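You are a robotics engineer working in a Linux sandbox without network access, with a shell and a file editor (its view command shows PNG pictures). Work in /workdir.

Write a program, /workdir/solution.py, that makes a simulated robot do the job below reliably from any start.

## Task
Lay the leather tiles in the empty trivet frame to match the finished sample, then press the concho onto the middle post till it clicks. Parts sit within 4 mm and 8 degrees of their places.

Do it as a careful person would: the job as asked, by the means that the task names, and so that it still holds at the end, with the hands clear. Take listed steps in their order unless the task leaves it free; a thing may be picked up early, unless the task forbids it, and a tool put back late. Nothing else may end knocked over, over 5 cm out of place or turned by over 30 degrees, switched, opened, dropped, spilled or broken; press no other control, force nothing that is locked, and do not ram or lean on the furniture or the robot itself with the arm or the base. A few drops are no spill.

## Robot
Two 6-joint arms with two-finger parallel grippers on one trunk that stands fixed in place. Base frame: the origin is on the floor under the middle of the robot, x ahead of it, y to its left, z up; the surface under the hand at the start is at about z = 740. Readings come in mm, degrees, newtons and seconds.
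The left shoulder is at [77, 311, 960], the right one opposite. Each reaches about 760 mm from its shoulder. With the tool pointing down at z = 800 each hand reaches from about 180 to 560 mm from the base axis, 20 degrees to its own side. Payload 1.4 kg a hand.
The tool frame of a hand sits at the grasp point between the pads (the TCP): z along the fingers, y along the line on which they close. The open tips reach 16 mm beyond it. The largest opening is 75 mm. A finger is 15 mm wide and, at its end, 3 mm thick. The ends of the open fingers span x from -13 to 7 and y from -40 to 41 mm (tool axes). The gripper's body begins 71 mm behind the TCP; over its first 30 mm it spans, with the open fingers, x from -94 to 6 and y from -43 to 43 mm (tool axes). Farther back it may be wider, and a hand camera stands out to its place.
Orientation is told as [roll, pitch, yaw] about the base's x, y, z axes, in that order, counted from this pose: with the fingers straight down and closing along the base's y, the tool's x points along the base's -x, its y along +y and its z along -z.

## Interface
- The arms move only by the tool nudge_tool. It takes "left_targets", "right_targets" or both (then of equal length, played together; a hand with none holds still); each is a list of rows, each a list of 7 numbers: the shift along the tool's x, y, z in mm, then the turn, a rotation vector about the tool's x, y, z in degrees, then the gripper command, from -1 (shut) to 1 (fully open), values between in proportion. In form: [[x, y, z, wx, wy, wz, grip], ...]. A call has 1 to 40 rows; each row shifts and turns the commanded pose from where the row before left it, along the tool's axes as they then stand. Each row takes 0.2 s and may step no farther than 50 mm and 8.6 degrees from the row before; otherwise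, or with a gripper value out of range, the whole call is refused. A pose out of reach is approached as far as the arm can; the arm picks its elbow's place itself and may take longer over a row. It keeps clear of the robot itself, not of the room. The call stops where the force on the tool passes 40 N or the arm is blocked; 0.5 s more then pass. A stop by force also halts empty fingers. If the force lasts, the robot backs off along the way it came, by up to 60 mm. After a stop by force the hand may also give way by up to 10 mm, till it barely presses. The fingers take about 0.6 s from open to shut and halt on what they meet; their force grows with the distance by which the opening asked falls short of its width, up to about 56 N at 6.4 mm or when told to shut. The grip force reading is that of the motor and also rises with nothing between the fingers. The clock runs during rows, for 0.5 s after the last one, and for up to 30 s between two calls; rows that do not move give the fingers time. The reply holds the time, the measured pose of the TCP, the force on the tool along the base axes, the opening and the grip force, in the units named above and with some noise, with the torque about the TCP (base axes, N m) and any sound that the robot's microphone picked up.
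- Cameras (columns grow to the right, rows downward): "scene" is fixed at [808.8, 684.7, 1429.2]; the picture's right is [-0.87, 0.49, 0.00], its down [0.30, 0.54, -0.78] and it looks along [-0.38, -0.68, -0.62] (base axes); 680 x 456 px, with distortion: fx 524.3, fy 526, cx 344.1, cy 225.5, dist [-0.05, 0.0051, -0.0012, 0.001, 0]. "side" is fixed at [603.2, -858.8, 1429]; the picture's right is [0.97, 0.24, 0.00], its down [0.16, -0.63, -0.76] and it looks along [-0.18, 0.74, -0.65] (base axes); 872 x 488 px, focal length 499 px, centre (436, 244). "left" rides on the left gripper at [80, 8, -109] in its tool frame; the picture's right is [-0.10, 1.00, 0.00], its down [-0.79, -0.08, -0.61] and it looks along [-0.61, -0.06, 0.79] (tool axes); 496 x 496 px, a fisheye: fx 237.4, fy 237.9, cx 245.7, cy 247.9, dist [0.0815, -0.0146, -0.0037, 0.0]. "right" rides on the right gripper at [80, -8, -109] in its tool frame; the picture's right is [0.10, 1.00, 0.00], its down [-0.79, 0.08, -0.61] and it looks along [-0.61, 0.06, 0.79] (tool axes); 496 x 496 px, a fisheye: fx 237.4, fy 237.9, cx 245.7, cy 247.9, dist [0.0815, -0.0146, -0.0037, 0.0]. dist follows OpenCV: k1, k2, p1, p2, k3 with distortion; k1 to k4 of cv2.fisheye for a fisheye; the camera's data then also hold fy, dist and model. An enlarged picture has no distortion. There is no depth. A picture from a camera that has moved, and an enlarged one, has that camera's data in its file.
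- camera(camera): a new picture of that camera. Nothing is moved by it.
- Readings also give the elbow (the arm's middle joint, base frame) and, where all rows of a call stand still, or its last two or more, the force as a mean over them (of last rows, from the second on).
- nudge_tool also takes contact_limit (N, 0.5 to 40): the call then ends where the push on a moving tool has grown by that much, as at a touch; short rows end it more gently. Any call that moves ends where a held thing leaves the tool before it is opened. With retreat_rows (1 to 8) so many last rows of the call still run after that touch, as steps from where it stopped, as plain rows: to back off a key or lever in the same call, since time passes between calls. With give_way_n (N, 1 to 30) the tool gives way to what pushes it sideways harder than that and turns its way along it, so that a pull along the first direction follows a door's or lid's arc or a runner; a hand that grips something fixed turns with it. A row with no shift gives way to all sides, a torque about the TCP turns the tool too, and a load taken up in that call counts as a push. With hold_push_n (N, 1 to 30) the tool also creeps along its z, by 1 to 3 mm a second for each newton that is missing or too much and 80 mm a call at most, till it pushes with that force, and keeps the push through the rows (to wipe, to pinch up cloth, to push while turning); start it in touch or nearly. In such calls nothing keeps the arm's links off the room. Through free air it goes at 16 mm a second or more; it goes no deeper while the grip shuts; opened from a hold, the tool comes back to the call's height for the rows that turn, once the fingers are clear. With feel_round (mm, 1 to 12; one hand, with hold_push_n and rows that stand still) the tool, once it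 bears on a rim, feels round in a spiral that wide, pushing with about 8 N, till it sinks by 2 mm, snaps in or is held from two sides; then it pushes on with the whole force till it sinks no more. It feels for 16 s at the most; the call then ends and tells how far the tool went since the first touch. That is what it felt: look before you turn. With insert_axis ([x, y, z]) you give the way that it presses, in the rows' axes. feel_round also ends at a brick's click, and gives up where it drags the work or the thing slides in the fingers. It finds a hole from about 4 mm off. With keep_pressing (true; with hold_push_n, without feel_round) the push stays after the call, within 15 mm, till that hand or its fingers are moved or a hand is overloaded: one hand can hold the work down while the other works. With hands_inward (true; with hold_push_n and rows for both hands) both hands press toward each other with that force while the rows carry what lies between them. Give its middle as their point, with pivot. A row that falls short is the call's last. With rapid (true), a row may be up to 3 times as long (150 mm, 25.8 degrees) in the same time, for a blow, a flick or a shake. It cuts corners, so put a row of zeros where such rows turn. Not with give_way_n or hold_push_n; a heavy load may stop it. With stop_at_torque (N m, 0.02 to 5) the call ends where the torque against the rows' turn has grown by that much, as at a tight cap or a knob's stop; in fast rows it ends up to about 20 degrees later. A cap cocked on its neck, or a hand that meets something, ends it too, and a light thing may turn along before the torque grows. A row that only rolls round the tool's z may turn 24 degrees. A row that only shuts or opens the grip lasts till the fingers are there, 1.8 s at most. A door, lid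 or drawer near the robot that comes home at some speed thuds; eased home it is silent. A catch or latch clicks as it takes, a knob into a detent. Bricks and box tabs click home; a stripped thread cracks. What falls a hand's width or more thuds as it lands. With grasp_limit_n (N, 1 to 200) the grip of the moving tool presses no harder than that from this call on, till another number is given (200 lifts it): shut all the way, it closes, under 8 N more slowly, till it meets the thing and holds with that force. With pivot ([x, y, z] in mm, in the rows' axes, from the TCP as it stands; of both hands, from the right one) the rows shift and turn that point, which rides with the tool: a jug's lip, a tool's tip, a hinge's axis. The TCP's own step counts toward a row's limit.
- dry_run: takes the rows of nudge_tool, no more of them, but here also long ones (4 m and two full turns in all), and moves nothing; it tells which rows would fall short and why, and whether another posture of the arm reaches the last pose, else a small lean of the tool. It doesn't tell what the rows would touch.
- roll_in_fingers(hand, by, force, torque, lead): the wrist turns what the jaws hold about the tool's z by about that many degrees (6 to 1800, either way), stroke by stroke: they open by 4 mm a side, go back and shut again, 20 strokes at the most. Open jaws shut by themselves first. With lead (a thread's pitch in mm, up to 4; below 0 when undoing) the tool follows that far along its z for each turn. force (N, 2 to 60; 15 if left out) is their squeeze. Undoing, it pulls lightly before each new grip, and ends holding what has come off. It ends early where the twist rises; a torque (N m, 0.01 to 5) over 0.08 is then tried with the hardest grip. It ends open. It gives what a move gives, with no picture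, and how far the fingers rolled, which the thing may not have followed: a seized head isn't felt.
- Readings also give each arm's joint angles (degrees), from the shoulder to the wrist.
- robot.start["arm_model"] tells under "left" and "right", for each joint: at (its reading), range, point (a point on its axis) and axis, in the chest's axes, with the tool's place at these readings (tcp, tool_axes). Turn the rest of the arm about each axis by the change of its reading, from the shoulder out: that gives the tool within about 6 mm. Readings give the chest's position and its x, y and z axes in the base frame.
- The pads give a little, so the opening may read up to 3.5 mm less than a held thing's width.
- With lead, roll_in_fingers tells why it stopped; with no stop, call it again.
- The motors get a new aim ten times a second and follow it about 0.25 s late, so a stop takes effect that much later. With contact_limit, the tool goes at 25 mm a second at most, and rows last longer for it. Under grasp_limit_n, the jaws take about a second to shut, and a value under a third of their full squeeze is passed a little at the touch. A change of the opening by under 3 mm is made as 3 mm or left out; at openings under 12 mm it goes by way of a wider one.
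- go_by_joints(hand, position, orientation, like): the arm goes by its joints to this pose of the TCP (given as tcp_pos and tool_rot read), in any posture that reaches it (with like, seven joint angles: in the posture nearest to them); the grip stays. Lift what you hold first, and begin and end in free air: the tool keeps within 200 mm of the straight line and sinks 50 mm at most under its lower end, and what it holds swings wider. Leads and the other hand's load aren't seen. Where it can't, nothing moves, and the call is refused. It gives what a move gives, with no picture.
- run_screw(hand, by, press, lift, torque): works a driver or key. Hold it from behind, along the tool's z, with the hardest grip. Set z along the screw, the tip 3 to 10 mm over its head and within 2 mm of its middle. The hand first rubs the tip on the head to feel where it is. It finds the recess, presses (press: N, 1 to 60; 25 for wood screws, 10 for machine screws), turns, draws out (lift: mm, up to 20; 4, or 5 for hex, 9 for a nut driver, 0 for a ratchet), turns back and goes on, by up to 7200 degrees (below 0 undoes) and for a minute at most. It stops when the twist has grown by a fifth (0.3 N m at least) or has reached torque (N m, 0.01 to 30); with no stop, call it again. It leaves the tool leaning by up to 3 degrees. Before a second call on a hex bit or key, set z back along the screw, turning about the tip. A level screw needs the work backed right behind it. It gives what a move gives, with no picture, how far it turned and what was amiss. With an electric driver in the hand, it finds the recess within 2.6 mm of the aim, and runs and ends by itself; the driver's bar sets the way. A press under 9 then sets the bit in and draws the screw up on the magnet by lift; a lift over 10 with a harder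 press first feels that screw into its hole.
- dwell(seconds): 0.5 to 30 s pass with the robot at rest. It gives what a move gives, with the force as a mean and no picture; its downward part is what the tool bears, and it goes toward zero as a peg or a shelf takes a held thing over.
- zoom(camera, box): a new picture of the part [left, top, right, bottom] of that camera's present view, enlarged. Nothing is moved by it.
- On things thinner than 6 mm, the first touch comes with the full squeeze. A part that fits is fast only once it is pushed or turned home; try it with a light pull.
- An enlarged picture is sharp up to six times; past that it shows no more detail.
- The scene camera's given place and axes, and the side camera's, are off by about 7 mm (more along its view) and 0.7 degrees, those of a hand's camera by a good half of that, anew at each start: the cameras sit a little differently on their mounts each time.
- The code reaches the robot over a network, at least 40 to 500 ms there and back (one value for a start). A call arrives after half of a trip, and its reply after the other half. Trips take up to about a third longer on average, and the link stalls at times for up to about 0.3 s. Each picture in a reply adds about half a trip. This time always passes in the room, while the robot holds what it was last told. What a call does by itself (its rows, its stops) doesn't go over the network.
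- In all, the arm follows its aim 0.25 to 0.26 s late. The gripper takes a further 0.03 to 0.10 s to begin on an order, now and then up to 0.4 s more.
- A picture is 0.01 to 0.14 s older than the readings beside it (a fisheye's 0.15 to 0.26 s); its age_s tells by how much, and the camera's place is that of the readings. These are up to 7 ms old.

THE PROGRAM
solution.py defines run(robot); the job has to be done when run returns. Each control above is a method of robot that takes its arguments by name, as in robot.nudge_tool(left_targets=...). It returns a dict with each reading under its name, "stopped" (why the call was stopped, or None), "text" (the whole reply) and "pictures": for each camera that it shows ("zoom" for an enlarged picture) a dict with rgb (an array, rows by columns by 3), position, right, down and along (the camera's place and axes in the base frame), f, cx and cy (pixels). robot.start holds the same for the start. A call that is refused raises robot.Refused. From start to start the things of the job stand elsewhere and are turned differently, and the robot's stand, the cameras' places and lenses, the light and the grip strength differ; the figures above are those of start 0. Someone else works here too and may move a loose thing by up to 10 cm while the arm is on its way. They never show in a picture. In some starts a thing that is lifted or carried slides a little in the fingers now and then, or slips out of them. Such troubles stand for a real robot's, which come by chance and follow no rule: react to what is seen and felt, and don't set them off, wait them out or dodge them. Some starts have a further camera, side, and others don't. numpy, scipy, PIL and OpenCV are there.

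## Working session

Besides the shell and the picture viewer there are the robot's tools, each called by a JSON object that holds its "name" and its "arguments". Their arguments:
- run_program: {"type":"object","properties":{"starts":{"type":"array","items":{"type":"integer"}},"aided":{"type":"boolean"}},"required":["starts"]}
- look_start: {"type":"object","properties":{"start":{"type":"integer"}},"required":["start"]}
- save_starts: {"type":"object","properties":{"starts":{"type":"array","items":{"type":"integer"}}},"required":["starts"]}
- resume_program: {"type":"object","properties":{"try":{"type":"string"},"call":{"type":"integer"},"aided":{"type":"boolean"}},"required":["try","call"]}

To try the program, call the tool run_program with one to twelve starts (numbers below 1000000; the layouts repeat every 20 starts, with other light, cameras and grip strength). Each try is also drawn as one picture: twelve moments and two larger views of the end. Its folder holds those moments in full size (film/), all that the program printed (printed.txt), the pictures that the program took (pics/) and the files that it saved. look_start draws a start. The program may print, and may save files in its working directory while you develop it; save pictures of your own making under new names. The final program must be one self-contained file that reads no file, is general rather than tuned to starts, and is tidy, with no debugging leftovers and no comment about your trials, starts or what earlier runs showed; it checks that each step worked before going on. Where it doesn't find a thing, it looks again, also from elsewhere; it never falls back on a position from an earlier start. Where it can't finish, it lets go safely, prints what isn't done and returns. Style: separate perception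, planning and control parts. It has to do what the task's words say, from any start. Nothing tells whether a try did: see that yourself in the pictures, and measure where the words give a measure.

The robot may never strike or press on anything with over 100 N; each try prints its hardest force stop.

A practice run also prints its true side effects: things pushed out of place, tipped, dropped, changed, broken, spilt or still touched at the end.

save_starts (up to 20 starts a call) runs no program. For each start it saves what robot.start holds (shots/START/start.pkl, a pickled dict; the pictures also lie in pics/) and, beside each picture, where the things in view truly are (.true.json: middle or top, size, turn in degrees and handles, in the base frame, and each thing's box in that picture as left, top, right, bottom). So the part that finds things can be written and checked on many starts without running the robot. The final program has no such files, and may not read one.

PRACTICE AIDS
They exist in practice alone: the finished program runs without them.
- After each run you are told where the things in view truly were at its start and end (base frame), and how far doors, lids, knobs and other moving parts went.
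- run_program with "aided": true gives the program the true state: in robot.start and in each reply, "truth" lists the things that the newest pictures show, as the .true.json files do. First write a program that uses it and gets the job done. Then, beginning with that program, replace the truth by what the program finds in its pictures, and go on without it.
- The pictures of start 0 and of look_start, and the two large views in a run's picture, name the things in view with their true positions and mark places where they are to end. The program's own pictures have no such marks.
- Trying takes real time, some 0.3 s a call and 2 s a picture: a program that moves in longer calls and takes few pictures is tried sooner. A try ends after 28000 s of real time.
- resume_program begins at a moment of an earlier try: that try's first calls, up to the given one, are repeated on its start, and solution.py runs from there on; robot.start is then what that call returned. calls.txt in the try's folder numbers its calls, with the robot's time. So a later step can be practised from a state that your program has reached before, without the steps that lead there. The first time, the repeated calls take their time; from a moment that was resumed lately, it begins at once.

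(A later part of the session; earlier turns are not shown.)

```bash
cd /workdir && cat src/40_planning.py
```

```text
# ======================================================================================
# Planning
# ======================================================================================

HOVER = 25.0                # a pose is looked at and approached from this far above it
PINCH = 4.1                 # the fingertips take a part this far below its top
SPARE_OPENING = 14.0        # the fingers come down this much wider than what they take
RELEASE_OPENING = 6.0       # and let go by opening this much
ENTRY_GAP = 2.6             # a tile comes down this far from its neighbours, then slides home
PITCHES = (-38, -30, -22, -15, 0, 10, 20, 30, 38, 45)
TUMBLE_FROM, TUMBLE_TO = -30, 45     # the pitches between which a tile is stood on its end
LEAST_SLACK, EASY_SLACK = 2.5, 7.0
VIEW_DISTANCE = 290.0
ROBOT = [(pose(turn([0, 90, 0]), (167, 0, 830)), square(1) * [34, 500], 0),     # its plate
         (shift(60, 300), 48 * WAYS, 1000), (shift(60, -300), 48 * WAYS, 1000)]  # the arms' feet
CROSSING = 230.0            # no hand goes farther than this onto the other one's side


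def is_near(part, place, distance, angle):
    miss = between(place.pose, part.pose_near(place.pose))
    return part.is_like(place) and np.hypot(*miss[:2]) < distance and abs(miss[5]) < angle


@dataclass(eq=False)
class Frame:
    pose: np.ndarray


class Bench:
    """What is known of the things on the table."""

    def __init__(self):
        self.loose = []         # tiles that are still to be laid, in the base frame
        self.slots = pattern()
        self.laid = {}          # for each filled slot its tile, in the frame's axes
        self.frame = self.sample = None
        self.concho = None      # where it lies, in the base frame
        self.seat = Part(CONCHO, shift(z=CONCHO_SEAT))
        self.spots = []         # places on the board that a tile was taken from
        self.leeway = 0.0       # how much of the safe distance from the robot is given up

    def open_slots(self):
        return [slot for slot in self.slots if slot not in self.laid]

    def is_on_sample(self, place):
        return (self.sample is not None
                and np.abs((inverse(self.sample) @ place)[:2, 3]).max() < FIELD + 10)

    def is_on_frame(self, place, margin=0.0):
        return (self.frame is not None
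                and np.abs((inverse(self.frame.pose) @ place)[:2, 3]).max() < RIM_OUTER + margin)

    def is_laid(self, tile):
        """Whether a tile, given in the base frame, is one of those known to lie in the frame."""
        return any(laid.is_like(tile) and apart(self.frame.pose @ laid.pose, tile.pose) < 9
                   and tile.pose[2, 3] < self.frame.pose[2, 3] + 7 for laid in self.laid.values())

    def slot_of(self, tile):
        """The slot that a tile, given in the frame's axes, lies flat in, if any."""
        if not -6.0 < tile.pose[2, 3] < 2.5 or tilt_of(tile.pose) > 3.5:
            return None
        return next((slot for slot in self.slots if is_near(tile, slot, 10.0, 7.5)), None)

    def amiss(self, distance):
        """The slots whose tiles are missing, or lie farther than some distance from their places."""
        return [slot for slot in self.slots
                if slot not in self.laid or not is_near(self.laid[slot], slot, distance, 8.0)]

    def lacking(self):
        """The shapes of the open slots that have no known tile."""
        slots = self.open_slots()
        return {slot.shape for slot in slots
                if sum(map(slot.is_like, self.loose)) < sum(map(slot.is_like, slots))}

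    def overturned(self):
        return [tile for tile in self.loose if tile.colour == CORK]

    def obstacles(self, without=None, margin=0.0):
        blocks = [(shift(-self.leeway) @ place, outline, top) for place, outline, top in ROBOT]
        tiles = [tile for tile in self.loose if tile is not without]
        if self.frame is not None:
            tiles += [tile.placed(self.frame.pose @ tile.pose) for tile in self.laid.values()]
            bar = square(1) * [(RIM_OUTER - RIM_INNER) / 2, RIM_OUTER]
            middle = shift((RIM_OUTER + RIM_INNER) / 2)
            blocks += [(self.frame.pose @ upright(0, 0, 0, yaw) @ middle, bar, RIM_TOP)
                       for yaw in range(0, 360, 90)]
            blocks.append((self.frame.pose, POST_RADIUS * WAYS, POST_TOP))
        if self.sample is not None:
            blocks += [(self.sample, square(SAMPLE_HALF_WIDTH), 0), (self.sample, 15 * WAYS, 15)]
        if self.concho not in (None, without):
            blocks.append((self.concho.pose, (CONCHO_RADIUS + 4) * WAYS, 4))
        return Obstacles(blocks + [(tile.pose, tile.shape.border, 0) for tile in tiles], margin)


class Obstacles:
    """Convex prisms, each given by a pose, an outline and the height of its top."""

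    def __init__(self, blocks, margin):
        self.planes = np.array([
            np.vstack([np.column_stack([at_height(WAYS), -(WAYS @ outline.T).max(1) - margin]),
                       [0, 0, 1, -top]]) @ inverse(place) for place, outline, top in blocks])

    def gap(self, points):
        return (self.planes[..., :3] @ points.T + self.planes[..., 3:]).max(1).min()


KEEP_OUT = Obstacles(ROBOT, 0)      # the robot lets no pose, as it is read, come in here


@functools.lru_cache(maxsize=None)
def hand_points(opening):
    """Points of the fingers, the gripper's body and the camera, in the tool's axes."""
    fingers = [(x, side * (opening / 2 + thickness), TIP - height)
               for height in (0, 3, 7, 12, 20, 40, 80) for side in (-1, 1)
               for thickness in (0, 3 + height / 4)
               for x in np.linspace(-min(7.5 + height / 3, 13), 7.5, 3)]
    body = itertools.product((-94, -50, 6), (-43, 0, 43), (-71, -85))
    camera = [*itertools.product((70, 100), (-25, 0, 25), [-95]), (112, -20, -102), (112, 20, -102)]
    return np.array([*fingers, *body, *camera], float)


def underside(tile):
    return carry(tile.pose, at_height(np.vstack([tile.shape.border, [0, 0]]), -tile.shape.thickness))


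@dataclass(eq=False)
class Grip:
    """The tool's pose in the axes of what it takes, its pitch, the width it takes, and its risk."""
    pose: np.ndarray
    pitch: float
    width: float
    cost: float


@functools.lru_cache(maxsize=None)
def grips_for(shape, awkward=False):
    """Pinches across a part's middle; the tool leans about the closing line to reach farther.

    For an awkward place there are also shallow pinches, askew ones and ones beside the middle.
    """
    closings = {DIAMOND: (67.5, 112.5), TRIANGLE: (0, 180)}.get(shape, (90,))
    asides, styles = (0,), [(PINCH, 0)]
    if awkward:
        asides = {DIAMOND: (0, -7, 7), SQUARE: (0, -12, 12)}.get(shape, asides)
        styles += [(3.0, 0), (2.0, 0)] + [(PINCH + 1, -7), (PINCH + 1, 7)] * (shape is not CONCHO)
    grips = []
    for closing, pitch, aside, (pinch, roll) in itertools.product(closings, PITCHES, asides, styles):
        line, across = headings([closing, closing + 90])
        extent = shape.border @ line
        middle = line * (extent.max() + extent.min()) / 2 + aside * across
        depth = pinch - 3 * abs(np.sin(np.radians(pitch)))
        tips = pose(leaning(closing - 90, pitch) @ turn([roll, 0, 0]), (*middle, -depth))
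        risk = (pitch / 8) ** 2 + abs(aside) + 12 * abs(PINCH - pinch) + 2 * abs(roll)
        grips.append(Grip(tips @ shift(z=-TIP), pitch, round(np.ptp(extent), 1), risk))
    return grips


def strain(arm, tool, opening):
    """Grows as a pose of the tool, or the hovering pose above it, nears the arm's limits."""
    joints = arm.joints_for(tool)
    slack = min(arm.ideal.slack(joints), arm.slack(shift(z=HOVER) @ tool))
    if slack < LEAST_SLACK or -tool[1, 3] * np.sign(arm.ideal.base[1]) > CROSSING:
        return np.inf
    if KEEP_OUT.gap(carry(arm.ideal.forward(joints), hand_points(opening))) < 4:
        return np.inf
    return 40 / slack + 8 * max(EASY_SLACK - slack, 0)


def sight_lines(arm, tool, points):
    """Points on the way from the camera to some points."""
    camera = (tool @ arm.mount)[:3, 3]
    return np.vstack(np.linspace(points, camera, 12)[2:-1])


def grasp_cost(arm, tool, opening, points, obstacles):
    """The cost of a grasp: it has to be in reach and clear, with some points in the camera's view."""
    cost = strain(arm, tool, opening)
    if cost == np.inf or obstacles.gap(sight_lines(arm, tool, points)) < -9:
        return np.inf
    hand = carry(tool, hand_points(opening))
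    gap = obstacles.gap(np.vstack([hand, hand + [0, 0, HOVER]]))
    return cost + 20 / gap if gap > 1 else np.inf


def pick_cost(arm, tile, grip, obstacles):
    """The cost of taking a tile with a grip, and which of its alike poses to take it by."""
    corners = carry(tile.pose, at_height(tile.shape.loop))
    return min(((grasp_cost(arm, place @ grip.pose, grip.width + SPARE_OPENING, corners, obstacles),
                 place) for place in tile.symmetries()), key=lambda option: option[0])


def put_cost(arm, target, hold, opening, obstacles):
    """The cost of bringing a held tile to a target, and which of its alike poses to aim at."""
    options = [(np.inf, target.pose)]
    for place in target.symmetries():
        tool = place @ inverse(hold)
        cost = strain(arm, tool, opening + RELEASE_OPENING)
        if cost < np.inf and obstacles.gap(carry(shift(z=8) @ tool, hand_points(opening))) > 0:
            touching = obstacles.gap(carry(tool, hand_points(opening + RELEASE_OPENING))) < 2
            options.append((cost + 4 * touching, place))
    return min(options, key=lambda option: option[0])


def tumble(shape, grip, spot):
    """The tool's poses that set a held tile on its end, and roll it over that end onto a spot."""
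    tips, downward = carry(grip.pose, [0, 0, TIP]), grip.pose[:2, 0]
    length = ((shape.border - tips[:2]) @ downward).max() / np.linalg.norm(downward)
    leans = np.radians(np.linspace(TUMBLE_TO - grip.pitch - 90, 42, 14))
    return [spot @ pose(leaning(0, TUMBLE_TO), (length * (1 - np.sin(lean)), 0, length * np.cos(lean)))
            @ shift(z=-TIP) for lean in leans]


@dataclass
class Move:
    """A part to take, by which arm and grip, and its slot, its spot on the board, or its tumble."""
    cost: float
    arm: TrueArm = None
    part: Part = None
    place: np.ndarray = None
    grip: Grip = None
    slot: Part = None
    spot: Part = None
    path: list = None


def cheapest(moves):
    return min(moves, key=lambda move: move.cost, default=Move(np.inf))


class Planner:
    """Chooses the next move for the bench as it stands, shunning grips that have failed."""

    def __init__(self, arms, bench, failures):
        self.arms, self.bench, self.failures = arms, bench, failures
        self.obstacles = functools.lru_cache(maxsize=None)(bench.obstacles)
        self.picks = functools.lru_cache(maxsize=None)(self.picks)
        self.slot_cost = functools.lru_cache(maxsize=None)(self.slot_cost)

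    def picks(self, part, origin):
        """The ways to take a part that is, or was before, the origin, the best first."""
        moves = []
        for awkward in (self.bench.is_on_frame(part.pose, 30), True):
            for arm, grip in itertools.product(self.arms, grips_for(part.shape, awkward)):
                cost, place = pick_cost(arm, part, grip, self.obstacles(origin))
                cost += grip.cost + 6 * self.failures[arm, grip]
                if cost < np.inf:
                    moves.append(Move(cost, arm, part, place, grip))
            if awkward or part is not origin or cheapest(moves).cost < 40:
                break
        return sorted(moves, key=lambda move: move.cost)

    def slot_cost(self, arm, slot, grip, without):
        target = slot.placed(self.bench.frame.pose @ slot.pose)
        return put_cost(arm, target, inverse(grip.pose), grip.width, self.obstacles(without))[0]

    def direct(self, part, slot, origin=None):
        origin = origin or part
        without = origin if self.bench.is_on_frame(origin.pose, 30) else None
        return cheapest(
            replace(move, slot=slot, cost=move.cost + self.slot_cost(move.arm, slot, move.grip, without))
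            for move in self.picks(part, origin)[:24])

    def free_spots(self, part, origin=None):
        """The part laid on the board in all ways that keep it well clear of other things."""
        spots = [part.placed(upright(*spot[:2, 3], BOARD + part.shape.thickness, yaw))
                 for spot in self.bench.spots for yaw in range(0, part.shape.symmetry, 30)]
        return [spot for spot in spots if self.obstacles(origin).gap(underside(spot)) > 12]

    def relay(self, part, next_move):
        """The move to a spot on the board from which a part can best go on by some next move."""
        moves = []
        for spot in self.free_spots(part, part) if self.picks(part, part) else ():
            onward = min(next_move(spot).cost, 200 + abs(spot.pose[1, 3]))
            for move in self.picks(part, part)[:8]:
                cost, _ = put_cost(move.arm, spot, inverse(move.grip.pose), move.grip.width,
                                   self.obstacles(part))
                moves.append(replace(move, spot=spot, cost=move.cost + cost + onward))
        return cheapest(moves)

    def detour(self, part, slot):
        return self.relay(part, lambda spot: self.direct(spot, slot, part))

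    def turn_over(self, tile):
        """The move that turns a tile face up, or that takes it to where it can be turned."""
        def steep_picks(part):
            return [move for move in self.picks(part, tile) if move.grip.pitch <= TUMBLE_FROM]

        moves, obstacles = [], self.obstacles(tile)
        area = at_height(list(itertools.product(range(-45, 46, 15), (-25, 0, 25))), 2)
        spots = [upright(*spot[:2, 3], BOARD, yaw)
                 for spot in self.bench.spots for yaw in range(0, 360, 30)]
        for move, spot in itertools.product(steep_picks(tile)[:3], spots):
            path, opening = tumble(tile.shape, move.grip, spot), move.grip.width + SPARE_OPENING
            swept = [carry(spot, area)] + [carry(tool, hand_points(opening)) for tool in path[::13]]
            if obstacles.gap(np.vstack(swept)) > 5:
                cost = max(strain(move.arm, tool, opening) for tool in (path[0], path[-1]))
                moves.append(replace(move, path=path, cost=move.cost + cost))
        if cheapest(moves).cost < np.inf:
            return cheapest(moves)
        return self.relay(tile, lambda spot: cheapest(steep_picks(spot)))

    def spot_for(self, arm, held, width):
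        """The best spot on the board to get rid of a held part, or None."""
        spots = self.free_spots(held)
        costs = [put_cost(arm, spot, held.pose, width, self.obstacles(None))[0]
                 + apart(spot.pose, self.bench.frame.pose) / 30 for spot in spots]
        return spots[np.argmin(costs)] if min(costs, default=np.inf) < np.inf else None

    def tile_move(self):
        """Overturned tiles and strays on the frame go first, then the star, then the tiles about it."""
        for move in map(self.turn_over, self.bench.overturned()):
            if move.cost < np.inf:
                return move
        tiles, slots = self.bench.loose, self.bench.open_slots()
        strays = [self.bench.is_on_frame(tile.pose, 20) for tile in tiles]
        moves = [[self.direct(tile, slot) if tile.is_like(slot) else None for slot in slots]
                 for tile in tiles]
        costs = np.full((len(tiles), len(slots)), 1e4)
        for row, column in np.ndindex(costs.shape):
            if moves[row][column]:
                way = apart(tiles[row].pose, self.bench.frame.pose @ slots[column].pose)
                costs[row, column] = min(moves[row][column].cost, 500) + strays[row] * way / 4
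        pairs = [(not strays[row], slots[column].shape is not DIAMOND,
                  moves[row][column].cost == np.inf, column, row)
                 for row, column in zip(*linear_sum_assignment(costs)) if moves[row][column]]
        star_open = any(slot.shape is DIAMOND for slot in slots)
        for _, outer, indirect, column, row in sorted(pairs):
            if outer and star_open and not strays[row]:
                break
            aside = indirect or outer and star_open
            move = self.detour(tiles[row], slots[column]) if aside else moves[row][column]
            if move.cost < np.inf:
                return move
        return Move(np.inf)

    def touch(self, point):
        """The arm, and the pose of its tool, that best set the shut fingertips on a point."""
        options = []
        for arm, yaw, pitch in itertools.product(self.arms, range(-60, 61, 30), PITCHES):
            tips = shift(z=3 * abs(np.sin(np.radians(pitch)))) @ pose(leaning(yaw, pitch), point)
            tool = tips @ shift(z=-TIP)
            if self.obstacles(None).gap(carry(shift(z=6) @ tool, hand_points(0))) > 0:
                options.append((strain(arm, tool, 0) + (pitch / 8) ** 2, arm, tool))
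        return min(options, key=lambda option: option[0], default=(np.inf, None, None))

    def way_out(self, tile):
        """The shift that takes a tile which cannot be gripped to its slot, or else into the open."""
        for slot in filter(tile.is_like, self.bench.open_slots()):
            way = (self.bench.frame.pose @ slot.pose - tile.pose)[:2, 3]
            if np.hypot(*way) < 20:
                return way
        outline = np.vstack(np.linspace(tile.shape.outline, np.roll(tile.shape.outline, 1, 0), 8))
        edge, obstacles = carry(tile.pose, at_height(outline, 2 - tile.shape.thickness)), self.obstacles(tile)

        def room(way):
            gaps = [obstacles.gap(edge + [*way * part, 0]) for part in np.linspace(0, 1, 9)]
            return min(gaps[-1], 15) - np.hypot(*way) / 20 + 10 * min(min(gaps) - min(gaps[0], 1), 0)

        return max(np.vstack([length * WAYS for length in (12, 25, 40, 60)]), key=room)

    def concho_move(self):
        move = self.direct(self.bench.concho, self.bench.seat)
        return move if move.cost < np.inf else self.detour(self.bench.concho, self.bench.seat)


def entry_for(target, neighbours):
    """The pose nearest to a target at which a tile passes its neighbours and the post freely."""
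    steps = np.arange(-12, 12.1, 0.25)
    offsets = np.array(list(itertools.product(steps, steps)))
    own = (carry(target.pose, at_height(target.shape.border))[:, :2] @ WAYS.T).max(0)
    outlines = [POST_RADIUS * WAYS] + [carry(tile.pose, at_height(tile.shape.border))[:, :2]
                                       for tile in neighbours]
    gaps = np.min([((outline @ WAYS.T).min(0) - own - offsets @ WAYS.T).max(1)
                   for outline in outlines], axis=0)
    cost = np.hypot(*offsets.T) + 10 * np.maximum(ENTRY_GAP - gaps, 0)
    return shift(*offsets[cost.argmin()]) @ target.pose


def release_height(tool, opening, obstacles):
    """How far above a pose the tool has to stay so that its opening fingers touch nothing."""
    points = np.vstack([hand_points(opening), hand_points(opening + RELEASE_OPENING)])
    for rise in np.arange(0, 9, 0.25):
        if obstacles.gap(carry(shift(z=rise) @ tool, points)) > 0.8:
            break
    return rise


def viewpoint(arm, point, obstacles, distance=VIEW_DISTANCE, swing=0.0):
    """The most upright pose of the tool from which its camera sees a point clear of the fingers."""
    x, y = np.asarray(point[:2]) - arm.ideal.base
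    for pitch in (0, 8, 16, 24, 32, 40, 48):
        for side in (0, -40, 40):
            rotation = leaning(np.degrees(np.arctan2(y, x)) + swing + side, pitch)
            sight = arm.mount[:3, 3] + distance * turn([0, -11, 0])[:, 2]
            tool = pose(rotation, point - rotation @ sight)
            if arm.slack(tool) > 6 and obstacles.gap(carry(tool, hand_points(FULL_OPENING))) > 15:
                return tool
    return None


def line(start, goal, step):
    """Poses on the straight way from one pose to another, at most a step apart."""
    way = between(start, goal)
    count = int(max(np.linalg.norm(way[:3]) / step, np.linalg.norm(way[3:]) / 5)) + 1
    return [start @ motion(way * part) for part in np.arange(1, count + 1) / count]


def arc(arm, start, goal):
    """Poses on the way on which all joints turn evenly."""
    first, last = arm.joints_for(start), arm.joints_for(goal)
    count = int(max(np.abs(last - first).max() / 4, apart(start, goal) / 25)) + 1
    return [arm.tool(joints) for joints in np.linspace(first, last, count + 1)[1:]]


def raised(arm, tool, height):
    """A pose lifted by some height, and drawn toward the arm's base as far as its reach needs."""
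    inward = arm.ideal.base - tool[:2, 3]
    for back in range(0, 101, 5):
        lifted = shift(*inward * back / np.linalg.norm(inward), height) @ tool
        if arm.slack(lifted) > LEAST_SLACK:
            return lifted
    return tool


def route(arm, start, goal, points, obstacles):
    """The lowest way from one pose to another on which the points stay well above all things."""
    best = (-np.inf, None)
    for level in (25, 40, 60, 90, 130, 180):
        ends = [raised(arm, end, max(LOOSE_TOP + level - carry(end, points)[:, 2].min(), 0))
                for end in (start, goal)]
        across = arc(arm, *ends)
        swept = np.vstack([carry(tool, points) for tool in across])
        gap = min(obstacles.gap(swept), swept[:, 2].min() - LOOSE_TOP)
        if gap > best[0]:
            best = (gap, line(start, ends[0], 12) + across + line(ends[1], goal, 10))
        if gap > 14:
            break
    return best[1]
```

```bash
cd /workdir && sed -n 1,420p src/50_control.py
```

```text
# ======================================================================================
# Control
# ======================================================================================

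TILE_GRIP, CONCHO_GRIP = 20.0, 200.0     # limits of the squeeze, in newtons
HINGE_GRIP = 5.0                         # held so lightly, a tile can swivel in the fingers
HARDEST_PRESS = 27.0
DRAG_DEPTH = 3.0                         # aimed this far into a tile, the fingers can draw it along
TOLERANCE = 4.0                          # how far a tile may be off
NEAT, IN_THE_WAY = 2.5, 3.3              # from so far off it is put right: in the end, and at once
MOST_ROWS = 40
FAILED_FITS = (ValueError, IndexError, cv2.error)     # what an unexpected picture can raise


class Setback(Exception):
    """A step didn't work out, and has to be planned anew."""


class Hand:
    """Moves one arm to poses of its true tool, and takes pictures with its camera."""

    def __init__(self, robot, side):
        self.robot, self.side = robot, side
        self.arm = TrueArm(robot.start, side)
        self.lens = Picture(robot.start['pictures'][side], None)
        self.outward = 1 if side == 'left' else -1
        self.opening = FULL_OPENING
        self.lag = np.zeros(6)      # by this much the command has to lead the reading
        self.parked = False
        self.held = None            # the part in the fingers, in the tool's axes
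        self.take_in(robot.start)
        self.aim = self.read

    def take_in(self, reply):
        self.reply, self.read = reply, read_pose(reply, self.side)
        self.joints = self.arm.ideal.solve(self.read)
        if self.joints is None:
            self.joints = np.array(reply[self.side + '_joint angles'])[JOINTS]

    @property
    def tool(self):
        return self.arm.tool(self.joints)

    @property
    def width(self):
        return self.reply[self.side + '_gripper_width']

    @property
    def upward_force(self):
        return self.reply[self.side + '_contact_force'][2]

    def aim_for(self, tool):
        joints = self.arm.joints_for(tool)
        if joints is None:
            raise Setback('a pose is out of reach')
        due = self.arm.ideal.forward(joints)
        return pose(turn(self.lag[3:]) @ due[:3, :3], due[:3, 3] + self.lag[:3])

    def send(self, aims, still, **options):
        """Commands poses as they are read, and then some rows at rest."""
        steps = []
        for start, goal in zip([self.aim, *aims], aims):
            way = between(start, goal)
            if np.linalg.norm(way[:3]) > 48 or np.linalg.norm(way[3:]) > 8.3:
                steps += line(start, goal, 40)
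            else:
                steps.append(goal)
        steps += [steps[-1] if steps else self.aim] * still
        grip = 2 * self.opening / FULL_OPENING - 1
        self.parked = False
        for first in range(0, len(steps), MOST_ROWS):
            part = steps[first:first + MOST_ROWS]
            rows = [[*between(a, b).tolist(), grip] for a, b in zip([self.aim, *part], part)]
            self.take_in(self.robot.nudge_tool(**{self.side + '_targets': rows}, **options))
            self.aim = part[-1]
            if self.reply['stopped']:
                self.aim = self.read
                raise Setback(f'the {self.side} hand stopped: {self.reply["stopped"]}')
            if any('out of reach' in key for key in self.reply):
                self.aim = self.read
                raise Setback(f'the {self.side} hand fell short')

    def follow(self, tools, trust):
        """Goes through poses; trust tells how far the lag that it ends with is to be believed."""
        self.send([self.aim_for(tool) for tool in tools], still=1)
        lag = np.concatenate([(self.aim - self.read)[:3, 3],
                              turn_of(self.aim[:3, :3] @ self.read[:3, :3].T)])
        self.lag += trust * (lag - self.lag)

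    def move(self, goal, step=4.0, trust=0.6):
        self.follow(line(self.tool, goal, step), trust)

    def travel(self, goal, obstacles):
        if self.arm.slack(goal) < 0:
            raise Setback('a pose is out of reach')
        points = hand_points(self.opening)
        if self.held is not None:
            points = np.vstack([hand_points(round(self.width)), underside(self.held)])
        self.follow(route(self.arm, self.tool, goal, points, obstacles), 1.0)

    def set_opening(self, opening, rows=2, squeeze=TILE_GRIP):
        self.opening = min(opening, FULL_OPENING)
        self.send([], rows, grasp_limit_n=squeeze)

    def push(self, down, aside=(0, 0)):
        """Shifts the command by a little; on touching, the soft arm turns that into force."""
        self.send(line(self.aim, shift(*aside, -down) @ self.aim, 1.5), still=1)

    def picture(self, reply):
        data, = reply['pictures'].values()
        return Picture(data, self.arm.camera(self.joints), self.joints)

    def look_about(self):
        return self.picture(self.robot.camera(camera=self.side))

    def look_at(self, point, radius):
        """An enlarged picture of what lies within some radius of a point."""
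        local = carry(inverse(self.arm.camera(self.joints)), point)
        half = np.clip(self.lens.focal[0] * np.arctan(radius / np.linalg.norm(local)), 41, 150)
        middle = np.clip(self.lens.pixels(local), self.lens.centre - 215 + half,
                         self.lens.centre + 215 - half)
        return self.zoom(middle, half)

    def zoom(self, middle, half):
        box = [round(value) + sign * round(half) for sign in (-1, 1) for value in middle]
        return self.picture(self.robot.zoom(camera=self.side, box=box))

    def look_at_fingertips(self):
        tips = [[0, side * FULL_OPENING / 2, TIP / 2] for side in (-1, 1)]
        return [self.zoom(middle, 41)
                for middle in self.lens.pixels(carry(inverse(self.arm.given_mount), tips))]


class Pair:
    """Moves both hands about, one at a time."""

    def __init__(self, robot, bench):
        self.hands = [Hand(robot, side) for side in ('left', 'right')]
        self.arms = [hand.arm for hand in self.hands]
        self.bench = bench

    def hand_of(self, arm):
        return self.hands[self.arms.index(arm)]

    def park(self, hand):
        if not hand.parked:
            hand.travel(pose(leaning(0, 0), (230, 500 * hand.outward, 1000)), self.bench.obstacles())
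            hand.parked = True

    def bring(self, hand, goal):
        """Takes one hand to a pose, with the other one out of its way."""
        for other in self.hands:
            if other is not hand:
                self.park(other)
        hand.travel(goal, self.bench.obstacles())

    def view(self, point, hands=None, **options):
        """Brings a hand to where it sees a point. Returns that hand, or None."""
        for hand in hands or sorted(self.hands, key=lambda hand: hand.parked * 60
                                    - hand.outward * point[1]):
            tool = viewpoint(hand.arm, point, self.bench.obstacles(), **options)
            if tool is not None:
                self.bring(hand, tool)
                if hand.opening < FULL_OPENING:
                    hand.set_opening(FULL_OPENING)
                return hand
        return None


class Scout:
    """Looks for things with the hands' cameras, and keeps the bench up to date."""

    def __init__(self, pair, bench):
        self.pair, self.bench = pair, bench
        self.sightings = []
        self.glints = []        # scores and places of what may be the concho
        self.surveys = 0

    def remember(self, hand, picture, thing, height):
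        seen = inverse(picture.pose) @ thing.pose
        self.sightings.append(Sighting(hand.arm, picture.joints, seen, thing, height))

    def recalibrate(self):
        calibrate(self.pair.arms, self.sightings)
        for sighting in self.sightings:
            sighting.thing.pose = sighting.place()

    def find_fingertips(self, hand):
        """Measures where the camera sits on the hand, from the fingertips before several grounds."""
        pictures = []
        for x, y in ((300, 330), (380, 260), (460, 330), (380, 400), (330, 200), (450, 200)):
            self.pair.view((x, y * hand.outward, LOOSE_TOP), [hand])
            pictures.append(hand.look_at_fingertips())
            rays = [find_fingertip(row, inward) for row, inward in zip(zip(*pictures), (1, -1))]
            if len(pictures) > 1 and all(ray is not None for ray in rays):
                hand.arm.set_tip_mount(mount_from_fingertips(hand.arm.given_mount, np.array(rays)))
                return
        raise Setback(f'the {hand.side} fingertips are not seen')

    # ---- loose tiles ----

    def note_tiles(self, hand, picture, tiles):
        """Enters the tiles of a picture in the list of loose ones. Returns their entries."""
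        bench, noted = self.bench, []
        for tile in tiles:
            if bench.is_on_sample(tile.pose) or bench.is_laid(tile):
                continue
            for known in [known for known in bench.loose if known not in noted
                          and known.is_like(tile) and apart(known.pose, tile.pose) < 30]:
                place = tile.pose_near(known.pose)
                if abs(between(known.pose, place)[5]) < 10 and tile not in bench.loose:
                    known.pose, tile = place, known
                else:
                    bench.loose.remove(known)
            if tile not in bench.loose:
                bench.loose.append(tile)
            level = tilt_of(tile.pose) < 5 and not bench.is_on_frame(tile.pose, 30)
            sure = tile.quality > 0.75 and tile.colour != CORK
            self.remember(hand, picture, tile, LOOSE_TOP if level and sure else None)
            noted.append(tile)
        return noted

    def look_over(self, point, hands=None, lost=()):
        """Notes what lies on a patch of the table; tiles of the lost shapes may lie face down."""
        hand = self.pair.view(point, hands)
        if hand is None:
            return
        picture = hand.look_at(point, 125)
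        tiles = find_tiles(find_stitches(picture, shift(*point), 160), picture.pose, LOOSE_TOP)
        for tile in find_overturned(picture, shift(*point), 160, lost):
            if not any(apart(tile.pose, other.pose) < 10 for other in tiles):
                rise = FRAME_RISE * self.bench.is_on_frame(tile.pose)
                tiles.append(settled(tile, picture.pose, LOOSE_TOP + rise))
        self.note_tiles(hand, picture, tiles)
        self.glints.append(spot_concho(picture, shift(*point[:2], CONCHO_TOP), 160))

    def look_for(self, place):
        self.look_over(np.array([max(place[0, 3], 230), place[1, 3], LOOSE_TOP]),
                       lost=self.bench.lacking())

    def survey(self, lost=()):
        """Looks over the whole table afresh, patch by patch, each time from other places."""
        dx, dy = ((0, 0), (-60, 70), (50, -60))[self.surveys % 3]
        self.surveys += 1
        self.bench.loose = []
        for hand in self.pair.hands:
            for row, y in enumerate((510, 340, 170, 0)):
                for x in (270, 410, 550, 690)[::-1 if row % 2 else 1]:
                    self.look_over(np.array([x + dx, (y + dy) * hand.outward, LOOSE_TOP]), [hand], lost)
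                self.recalibrate()

    def search_about(self, place, done):
        """Looks round a place where something was lost, until it has turned up."""
        for dx, dy in ((0, 0), (-80, 80), (80, 80), (80, -80), (-80, -80)):
            if not done():
                self.look_for(shift(dx, dy) @ place)

    def see_again(self, hand, part, place):
        """Looks at a part that the hand is about to take. Returns its pose."""
        bench = self.bench
        if part.shape is CONCHO:
            bench.concho = None
            part.pose = self.see_concho(hand, place).pose
            bench.concho = part
            if apart(part.pose, place) > 15:
                raise Setback('the concho has moved')
            return part.pose
        on_frame = bench.is_on_frame(place)
        picture = hand.look_at(place[:3, 3], 100 if on_frame else 75)
        stitches = find_stitches(picture, place, 130 if on_frame else 100)
        tiles = find_tiles(stitches, picture.pose, place[2, 3])
        if part.colour == CORK:
            tiles += find_overturned(picture, place, 45, [part.shape])
        elif not any(tile.is_like(part) and apart(tile.pose, place) < 15 for tile in tiles):
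            with contextlib.suppress(Setback):
                tiles.append(self.see_part(hand, picture, part.shape, place))
        if part not in self.note_tiles(hand, picture, tiles) or apart(part.pose, place) > 15:
            if part in bench.loose and apart(part.pose, place) < 15:
                bench.loose.remove(part)
            raise Setback(f'the {part.shape.name} has moved')
        if on_frame:
            self.see_frame(hand, picture, stitches, [])
        return part.pose_near(place)

    # ---- the frame and the sample ----

    def measure_frame(self, guess, hands=None):
        """Looks at all of the frame from above. Returns the hand, the picture and its stitches."""
        bench = self.bench
        for swing in (0, 35, -35):
            hand = self.pair.view(guess[:3, 3], hands, swing=swing)
            if hand is None:
                continue
            picture = hand.look_at(guess[:3, 3], 135)
            stitches = find_stitches(picture, guess, RIM_OUTER + 45)
            fit = search_frame(picture, guess, stitches, list(bench.laid.values()), bench.loose, 6.0)
            if np.sort(fit.sides)[1] > 20 and fit.sides.min() + fit.stitches / 30 > 8:
                bench.frame = bench.frame or Frame(fit.pose)
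                self.take_frame(hand, picture, fit)
                return hand, picture, stitches
        return None

    def find_frame(self, hands=None):
        """Spots the frame in a wide picture, and then measures it."""
        for x, y in ((330, 0), (300, 120), (300, -120), (450, 100), (450, -100)):
            hand = self.pair.view((x, y, LOOSE_TOP), hands, distance=320)
            score, guess = spot_frame(hand.look_about()) if hand else (0, None)
            if score > 0.12:
                if self.bench.frame is not None:
                    change = yaw_of(inverse(guess) @ self.bench.frame.pose)
                    guess = guess @ upright(0, 0, 0, 90 * round(change / 90))
                view = self.measure_frame(guess, [hand])
                if view is not None:
                    return view
        raise Setback('the frame is not found')

    def take_frame(self, hand, picture, fit):
        self.bench.frame.pose = fit.pose
        for tile, place in zip(self.bench.laid.values(), fit.places):
            tile.pose = place
        self.remember(hand, picture, self.bench.frame, LOOSE_TOP + FRAME_RISE)

    def see_frame(self, hand, picture, stitches, others):
        """Measures the frame and the laid tiles anew, in a picture that shows a part of them."""
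        bench = self.bench
        others = others + [tile for tile in bench.loose if apart(tile.pose, bench.frame.pose) < 170]
        fit = search_frame(picture, bench.frame.pose, stitches, list(bench.laid.values()), others)
        if min(fit.sides[::2].max(), fit.sides[1::2].max()) + fit.stitches / 5 < 20:
            raise Setback('the frame is not where it was')
        self.take_frame(hand, picture, fit)

    def see_laid(self, hand, tile):
        """Measures a tile that lies in the frame. Returns where it is, in the base frame."""
        frame = self.bench.frame
        picture = hand.look_at(carry(frame.pose, tile.pose[:3, 3]), 100)
        self.see_frame(hand, picture, find_stitches(picture, frame.pose, RIM_OUTER + 10), [])
        return carry(frame.pose, tile.pose[:3, 3])

    def inspect_frame(self):
        """Finds out which slots are properly filled, and which tiles lie astray on the frame."""
        bench = self.bench
        view = self.measure_frame(bench.frame.pose)
        if view is None:
            bench.frame = Frame(bench.frame.pose)   # it may have moved: its sightings start anew
        hand, picture, stitches = view or self.find_frame()
        frame = bench.frame.pose
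        tiles = [tile for tile in find_tiles(stitches, picture.pose, frame[2, 3])
                 if bench.is_on_frame(tile.pose, 30)]
        for slot in bench.slots:
            due = frame @ bench.laid.get(slot, slot).pose
            fit = fit_tile(slot.shape, due, picture.pose, stitches)[0]
            if fit.quality > 0.5 and not any(is_near(tile, fit, 12, 20) for tile in tiles):
                tiles.append(fit)
        laid, strays = {}, []
        for tile in tiles:
            local = tile.placed(inverse(frame) @ tile.pose)
            slot = bench.slot_of(local)
            if slot is None:
                strays.append(tile)
            else:
                laid[slot] = settled(local, inverse(frame) @ picture.pose, 0)
        for slot, tile in bench.laid.items():
            over = [stray for stray in strays if apart(stray.pose, frame @ tile.pose) < 70]
            if over and not any(is_near(stray, tile.placed(frame @ tile.pose), 15, 25) for stray in over):
                laid.setdefault(slot, tile)
        bench.laid = laid
        bench.loose = [tile for tile in bench.loose if not bench.is_on_frame(tile.pose, 10)]
        self.note_tiles(hand, picture, strays)

    def find_sample(self):
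        """Reads the star's colours from the sample, which stands raised and slanted."""
        bench = self.bench
        raised_tiles = sorted((tile for tile in bench.loose if tilt_of(tile.pose) > 7),
                              key=lambda tile: -tile.pose[2, 3])
        for tile in raised_tiles[:6]:
            group = [other for other in raised_tiles if apart(other.pose, tile.pose) < 160]
            point = np.mean([other.pose[:3, 3] for other in group], axis=0)
            hand = self.pair.view(point, distance=260)
            if hand is None:
                continue
            picture = hand.look_at(point, 120)
            stitches = find_stitches(picture, pose(tile.pose[:3, :3], point), 150)
            seen = find_tiles(stitches, picture.pose, point[2])
            sample = read_sample(stitches, picture.pose, seen + group)
            if sample is not None:
                bench.sample, colours = sample
                for slot, colour in zip(bench.slots, colours):
                    slot.colour = colour
                bench.loose = [tile for tile in bench.loose if not bench.is_on_sample(tile.pose)]
                return
        raise Setback('the sample is not found')

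    # ---- the concho ----

    def see_concho(self, hand, guess):
        """Measures the concho where it is thought to be, or else where a wider picture shows it."""
        concho = fit_concho(hand.look_at(guess[:3, 3], 30), guess, 5)
        if concho.quality < 0.8:
            _, spot = spot_concho(hand.look_at(guess[:3, 3], 60), guess, 60)
            other = fit_concho(hand.look_at(spot[:3, 3], 32), spot, 7)
            concho = max(concho, other, key=lambda fit: fit.quality)
        if concho.quality < 0.62:
            raise Setback('the concho is not where it was')
        return concho

    def find_concho(self):
        """Takes a close look at each glint, the clearest first. Returns whether it is found."""
        bench = self.bench
        glints = [glint for glint in self.glints if glint[0] > 0.1 and apart(glint[1], bench.sample) > 130]
        self.glints = []
        for _, place in sorted(glints, key=lambda glint: -glint[0])[:5]:
            hand = self.pair.view(place[:3, 3], distance=220) if bench.concho is None else None
            if hand is None:
                continue
            if bench.is_on_frame(place):
                place = shift(z=bench.frame.pose[2, 3] + CONCHO_SEAT - place[2, 3]) @ place
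            with contextlib.suppress(Setback):
                concho = self.see_concho(hand, place)
                if concho.quality > 0.7 and not bench.is_on_sample(concho.pose):
```

```bash
cd /workdir && sed -n 421,810p src/50_control.py
```

```text
                    bench.concho = concho
        return bench.concho is not None

    # ---- what a hand holds ----

    def see_part(self, hand, picture, shape, guess):
        """Measures a part near a guessed pose, in a close-up if the picture is too coarse."""
        if shape is CONCHO:
            return self.see_concho(hand, guess)
        tile = match_tile(picture, shape, guess)
        if tile.quality < 0.75:
            closer = match_tile(hand.look_at(guess[:3, 3], 48), shape, guess)
            tile = max(tile, closer, key=lambda fit: fit.quality)
        if tile.quality < 0.45:
            raise Setback(f'the {shape.name} is not where it should be')
        return tile

    def see_held(self, hand, picture):
        """Measures how a part sits in the fingers. Returns it in the base frame."""
        held = hand.held
        if hand.width < 15:
            raise Setback(f'the {held.shape.name} has left the fingers')
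        guess = hand.tool @ held.pose
        place = self.see_part(hand, picture, held.shape, guess).pose_near(guess)
        held.pose = inverse(hand.tool) @ place
        return held.placed(place)

    def see_over_frame(self, hand):
        """Measures the frame and the held part from one pose. Returns the part's pose in the frame."""
        frame = self.bench.frame
        picture = hand.look_at(carry(hand.tool, [25, 0, TIP]), 100)
        part = self.see_held(hand, picture)
        self.see_frame(hand, picture, find_stitches(picture, frame.pose, RIM_OUTER + 10), [part])
        return inverse(frame.pose) @ part.pose

    def see_released(self, hand, part):
        """Measures a part that was let go near a pose in the frame. Returns it in the frame."""
        frame = self.bench.frame
        guess = frame.pose @ part.pose
        picture = hand.look_at(guess[:3, 3], 100)
        stitches = find_stitches(picture, frame.pose, RIM_OUTER + 10)
        part = self.see_part(hand, picture, part.shape, guess)
        self.see_frame(hand, picture, stitches, [part])
        for tile in self.bench.laid.values():
            fit = fit_tile(tile.shape, frame.pose @ tile.pose, picture.pose, stitches)[0]
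            if fit.quality > 0.75 and not self.bench.slot_of(fit.placed(inverse(frame.pose) @ fit.pose)):
                raise Setback(f'a {tile.shape.name} seems out of place')
        return part.placed(inverse(frame.pose) @ part.pose)


class Job:
    """Carries the job out, move by move, and puts right what goes wrong."""

    def __init__(self, robot):
        self.troubles = (Setback, robot.Refused, *FAILED_FITS)
        self.bench = Bench()
        self.pair = Pair(robot, self.bench)
        self.scout = Scout(self.pair, self.bench)
        self.failures = collections.Counter()
        self.concho_home = False

    def planner(self):
        return Planner(self.pair.arms, self.bench, self.failures)

    # ---- taking and putting ----

    def take(self, hand, move):
        """Lowers the open fingers round a part, steering by sight, and pinches it."""
        bench, part, grip = self.bench, move.part, move.grip
        hand.set_opening(grip.width + SPARE_OPENING)
        self.pair.bring(hand, shift(z=HOVER) @ move.place @ grip.pose)
        place = self.scout.see_again(hand, part, move.place)
        if bench.obstacles(part).gap(carry(place @ grip.pose, hand_points(hand.opening))) < 0:
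            raise Setback('the fingers have no room')
        for height, tolerance in ((10, 2.0), (0, 1.2)):
            for _ in range(3):
                hand.move(shift(z=height) @ place @ grip.pose)
                place = self.scout.see_again(hand, part, place)
                miss = between(place, shift(z=-height) @ hand.tool @ inverse(grip.pose))
                if np.abs(miss[:2]).max() < 1.4 * tolerance and abs(miss[2]) < tolerance:
                    break
            if np.hypot(*miss[:2]) > 4 or abs(miss[2]) > tolerance + 0.8 or np.abs(miss[3:]).max() > 3:
                raise Setback(f'the fingers do not get to the {part.shape.name}')
        if part.shape is CONCHO:
            bench.concho = None
        else:
            bench.loose.remove(part)
            if tilt_of(place) < 3 and not bench.is_on_frame(place, 45):
                bench.spots.append(place)
        hold = inverse(hand.tool) @ place
        hold[1, 3] = inverse(grip.pose)[1, 3]
        hand.held = part.placed(hold)
        hand.set_opening(0, rows=6)
        if not grip.width - 5 < hand.width < grip.width + 2:
            self.let_go(hand)
            raise Setback(f'the grip on the {part.shape.name} is wrong')
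        if part.shape is CONCHO:
            hand.set_opening(0, rows=4, squeeze=CONCHO_GRIP)

    def let_go(self, hand):
        hand.held = None
        hand.set_opening(round(hand.width) + 1 + RELEASE_OPENING)
        hand.move(raised(hand.arm, hand.tool, HOVER), step=6)

    def aim_at(self, hand, target):
        """Of a target's alike poses, the one that the held part gets to best."""
        cost, place = put_cost(hand.arm, target, hand.held.pose, round(hand.width), self.bench.obstacles())
        if cost == np.inf:
            raise Setback(f'the place for the {target.shape.name} is out of reach')
        return place

    def steer(self, hand, goal, tolerance, tries=5, trust=0.6):
        """Brings the held part to a pose in the frame. Returns what it still misses it by."""
        for _ in range(tries):
            hand.move(self.bench.frame.pose @ goal @ inverse(hand.held.pose), trust=trust)
            miss = between(goal, self.scout.see_over_frame(hand))
            if np.hypot(*miss[:2]) < tolerance and abs(miss[2]) < 1.2 and max(abs(miss[3:])) < 1.2:
                break
        return miss

    def sink(self, hand, goal):
        """Lowers the held part to a pose right below it, with a shove against the joints' friction."""
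        miss = self.steer(hand, goal, 0, tries=1, trust=0)
        if miss[2] > 1:
            hand.push(min(miss[2], 3))
            miss = between(goal, self.scout.see_over_frame(hand))
        return miss

    def set_down(self, hand, spot):
        """Lays the held part on the board."""
        place = self.aim_at(hand, spot)
        self.pair.bring(hand, shift(z=HOVER) @ place @ inverse(hand.held.pose))
        with contextlib.suppress(Setback):
            self.scout.see_held(hand, hand.look_at(carry(hand.tool, [0, 0, TIP]), 75))
        hand.move(shift(z=6) @ place @ inverse(hand.held.pose))
        hand.move(place @ inverse(hand.held.pose), step=2, trust=0)
        self.let_go(hand)
        self.scout.look_for(place)

    def roll_over(self, hand, path):
        """Sets the held tile on its end, and rolls it over that end until it falls face up."""
        self.pair.bring(hand, shift(z=HOVER) @ path[0])
        hand.set_opening(0, rows=4, squeeze=HINGE_GRIP)
        hand.move(shift(z=8) @ path[0])
        hand.follow(line(hand.tool, shift(z=-DRAG_DEPTH) @ path[0], 2)
                    + [shift(z=-DRAG_DEPTH) @ tool for tool in path], trust=0)
        self.let_go(hand)
        self.scout.look_for(path[-1])

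    def put_aside(self, hand):
        """Frees a hand of whatever it may still hold."""
        if hand.opening > 0:
            return
        hand.send([], still=3)
        spot = hand.held and self.planner().spot_for(hand.arm, hand.held, round(hand.width))
        if hand.width > 10 and spot is not None:
            self.set_down(hand, spot)
        else:
            self.let_go(hand)

    # ---- the tiles ----

    def lay(self, hand, slot):
        """Lowers the held tile beside its place, slides it home over the rim and lets it sink."""
        bench, frame, held = self.bench, self.bench.frame, hand.held
        place = self.aim_at(hand, slot.placed(frame.pose @ slot.pose))
        target = slot.placed(inverse(frame.pose) @ place)
        entry = entry_for(target, bench.laid.values())
        self.pair.bring(hand, frame.pose @ shift(z=HOVER) @ entry @ inverse(held.pose))
        self.scout.see_over_frame(hand)
        entry = entry_for(target, bench.laid.values())
        rise = release_height(frame.pose @ target.pose @ inverse(held.pose), round(hand.width),
                              bench.obstacles(margin=1.5))
        sliding = shift(z=np.clip(rise + 1.5, TILE_THICKNESS + 0.65 * RIM_TOP, TILE_THICKNESS - 1.6))
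        for tolerance in (1.3, 0.7, 0.4):
            self.steer(hand, shift(z=TILE_THICKNESS + 3) @ entry, tolerance)
            if self.steer(hand, sliding @ entry, 2.5, tries=2, trust=0.4)[2] < 1.2:
                break
        else:
            raise Setback('the tile does not get between its neighbours')
        for _ in range(3):
            self.steer(hand, sliding @ target.pose, 0.8)
            miss = self.sink(hand, shift(z=rise) @ target.pose)
            if np.hypot(*miss[:2]) < 2 and miss[2] < max(1.3, 6 - rise):
                break
        else:
            raise Setback('the tile does not sink into the frame')
        self.let_go(hand)
        tile = self.scout.see_released(hand, target)
        if bench.slot_of(tile) is not slot:
            raise Setback('the tile does not lie in its place')
        bench.laid[slot] = tile.placed(levelled(tile.pose, 0))

    def carry_out(self, move, put):
        """Makes a move. After a setback it frees the hand, and returns where that happened."""
        hand = self.pair.hand_of(move.arm)
        try:
            self.take(hand, move)
            if move.slot is not None:
                put(hand, move.slot)
            elif move.spot is not None:
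                self.set_down(hand, move.spot)
            else:
                self.roll_over(hand, move.path)
        except self.troubles as trouble:
            print(f'{trouble}; trying again')
            self.failures[move.arm, move.grip] += 1
            scene = hand.tool
            self.put_aside(hand)
            return scene
        return None

    def lay_next_tile(self):
        """Lays one more tile, or does what that needs."""
        bench, scout = self.bench, self.scout
        scout.recalibrate()
        planner = self.planner()
        move = planner.tile_move()
        if move.cost < np.inf:
            scene = self.carry_out(move, self.lay)
            if not bench.open_slots() or scene is not None and bench.is_on_frame(scene, 70):
                scout.inspect_frame()
            if scene is not None:
                scout.search_about(scene, lambda: not bench.lacking() or bench.overturned())
            return
        for tile in bench.loose:
            if not planner.picks(tile, tile) and self.failures[tile] < 2:
                return self.draw_out(tile, planner.way_out(tile))
        bench.leeway = 0.0 if bench.lacking() else 10.0
        scout.survey(bench.lacking())
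        scout.inspect_frame()

    def touch(self, middle, see):
        """Sets a hand's shut fingertips lightly on a tile, steering by sight. Returns that hand."""
        cost, arm, tool = self.planner().touch(middle)
        if cost == np.inf:
            raise Setback('a tile is out of reach')
        hand = self.pair.hand_of(arm)
        hand.set_opening(0, rows=6)
        self.pair.bring(hand, shift(z=HOVER) @ tool)
        for height, trust in ((4, 0.6), (-DRAG_DEPTH, 0)):
            hand.move(shift(*see(hand) - middle + [0, 0, height]) @ tool, trust=trust)
        return hand

    def lift_off(self, hand):
        hand.move(shift(z=6) @ hand.tool, trust=0)
        self.let_go(hand)

    def draw_out(self, tile, way):
        """Draws a tile along that the fingers cannot get round."""
        self.failures[tile] += 1
        hand = self.touch(tile.pose[:3, 3], lambda hand: self.scout.see_again(hand, tile, tile.pose)[:3, 3])
        hand.push(0, way + 3 * way / np.hypot(*way))
        self.lift_off(hand)
        self.bench.loose.remove(tile)
        self.scout.inspect_frame()
        self.scout.look_for(shift(*way) @ tile.pose)

    def straighten(self, slot):
        """Draws a laid tile to its place."""
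        frame, tile = self.bench.frame, self.bench.laid[slot]
        self.failures[slot] += 1
        hand = self.touch(carry(frame.pose, tile.pose[:3, 3]), lambda hand: self.scout.see_laid(hand, tile))
        for _ in range(12):
            way = (self.scout.see_laid(hand, tile) - carry(frame.pose, slot.pose[:3, 3]))[:2]
            if np.hypot(*way) < 1.2:
                break
            hand.push(0, -1.6 * way / np.hypot(*way))
        self.lift_off(hand)
        self.scout.inspect_frame()

    def work_on_tiles(self):
        """Does the next thing that the tiles need. Returns whether nothing is left to do."""
        bench = self.bench
        for slot in bench.amiss(IN_THE_WAY if bench.open_slots() else NEAT):
            if slot in bench.laid and self.failures[slot] < (2 if bench.open_slots() else 3):
                self.straighten(slot)
                return False
        if not bench.open_slots():
            return True
        self.lay_next_tile()
        return False

    # ---- the concho ----

    def thread_on(self, hand):
        """Lowers the held concho over the post until the post is well inside it."""
        frame, seat = self.bench.frame, self.bench.seat
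        if apart(hand.tool @ hand.held.pose, frame.pose) > 3:
            place = self.aim_at(hand, seat.placed(frame.pose @ seat.pose))
            self.pair.bring(hand, shift(z=HOVER) @ place @ inverse(hand.held.pose))
        place = self.scout.see_over_frame(hand)
        goal = upright(0, 0, 0, yaw_of(place))
        for _ in range(4):
            if place[2, 3] < CONCHO_CATCH + 2:
                return
            self.steer(hand, shift(z=POST_TOP + CONCHO_THICKNESS + 1.5) @ goal, 0.5)
            self.steer(hand, shift(z=POST_TOP + CONCHO_THICKNESS - 2) @ goal, 0.6, tries=3)
            caught = shift(z=CONCHO_CATCH) @ goal
            place = caught @ motion(self.sink(hand, caught))
        if place[2, 3] > CONCHO_CATCH + 2:
            raise Setback('the concho does not go onto the post')

    def press(self, hand, seat):
        """Presses the held concho onto the post, harder and harder, until it clicks."""
        self.thread_on(hand)
        hand.held = None        # from here on it stays on the post, whatever happens
        depth, clicked = 0.0, False
        while not clicked and depth < 40 and hand.upward_force < HARDEST_PRESS:
            hand.push(2.5)
            depth += 2.5
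            clicked = any(sound in hand.reply.get('heard', '') for sound in ('snap', 'click'))
        hand.push(min(3 - depth, 0))
        self.let_go(hand)
        concho = self.scout.see_released(hand, seat)
        self.bench.concho = concho.placed(self.bench.frame.pose @ concho.pose)
        highest = CONCHO_CATCH + 0.5 if clicked else CONCHO_SEAT + 0.3
        if np.hypot(*concho.pose[:2, 3]) > 2 or concho.pose[2, 3] > highest:
            raise Setback('the concho has not clicked home')
        self.concho_home = True

    def try_concho(self):
        """Has one go at the concho. Returns whether it is home."""
        bench, scout = self.bench, self.scout
        if bench.concho is None and not scout.find_concho():
            scout.survey()
            return False
        move = self.planner().concho_move()
        if move.cost == np.inf:
            bench.concho = None
            raise Setback('the concho cannot be taken')
        scout.glints = []
        scene = self.carry_out(move, self.press)
        if scene is not None:
            scout.search_about(scene, scout.find_concho)
        return self.concho_home

    # ---- the whole job ----

    def get_bearings(self):
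        """Finds the hands' fingertips and all the things of the job."""
        scout = self.scout
        for hand in self.pair.hands:
            if hand.arm.tip_mount is hand.arm.given_mount:
                scout.find_fingertips(hand)
        scout.survey()
        for hand in reversed(self.pair.hands):  # seen by both, the frame ties the arms together
            scout.find_frame([hand])
        scout.recalibrate()
        scout.find_sample()
        scout.find_concho()
        return True

    def persist(self, step, times):
        """Repeats a step until it tells that it is done."""
        for _ in range(times):
            try:
                for hand in self.pair.hands:
                    self.put_aside(hand)
                if step():
                    return True
            except self.troubles as trouble:
                print(f'{trouble}; trying again')
            if self.scout.surveys > 8:
                break
        return False

    def withdraw(self):
        for hand in self.pair.hands:
            self.pair.park(hand)
        return True

    def undone(self):
        return ([f'a {slot.shape.name} is not in its place' for slot in self.bench.amiss(TOLERANCE)]
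                + ['the concho is not pressed on'] * (not self.concho_home))

    def run(self):
        try:
            if self.persist(self.get_bearings, 3) and self.persist(self.work_on_tiles, 60):
                self.persist(self.try_concho, 8)
                self.persist(lambda: self.scout.inspect_frame() or True, 2)
        finally:
            self.persist(self.withdraw, 4)
            print('Not done: ' + '; '.join(self.undone()) if self.undone() else 'Done.')


def run(robot):
    Job(robot).run()
```

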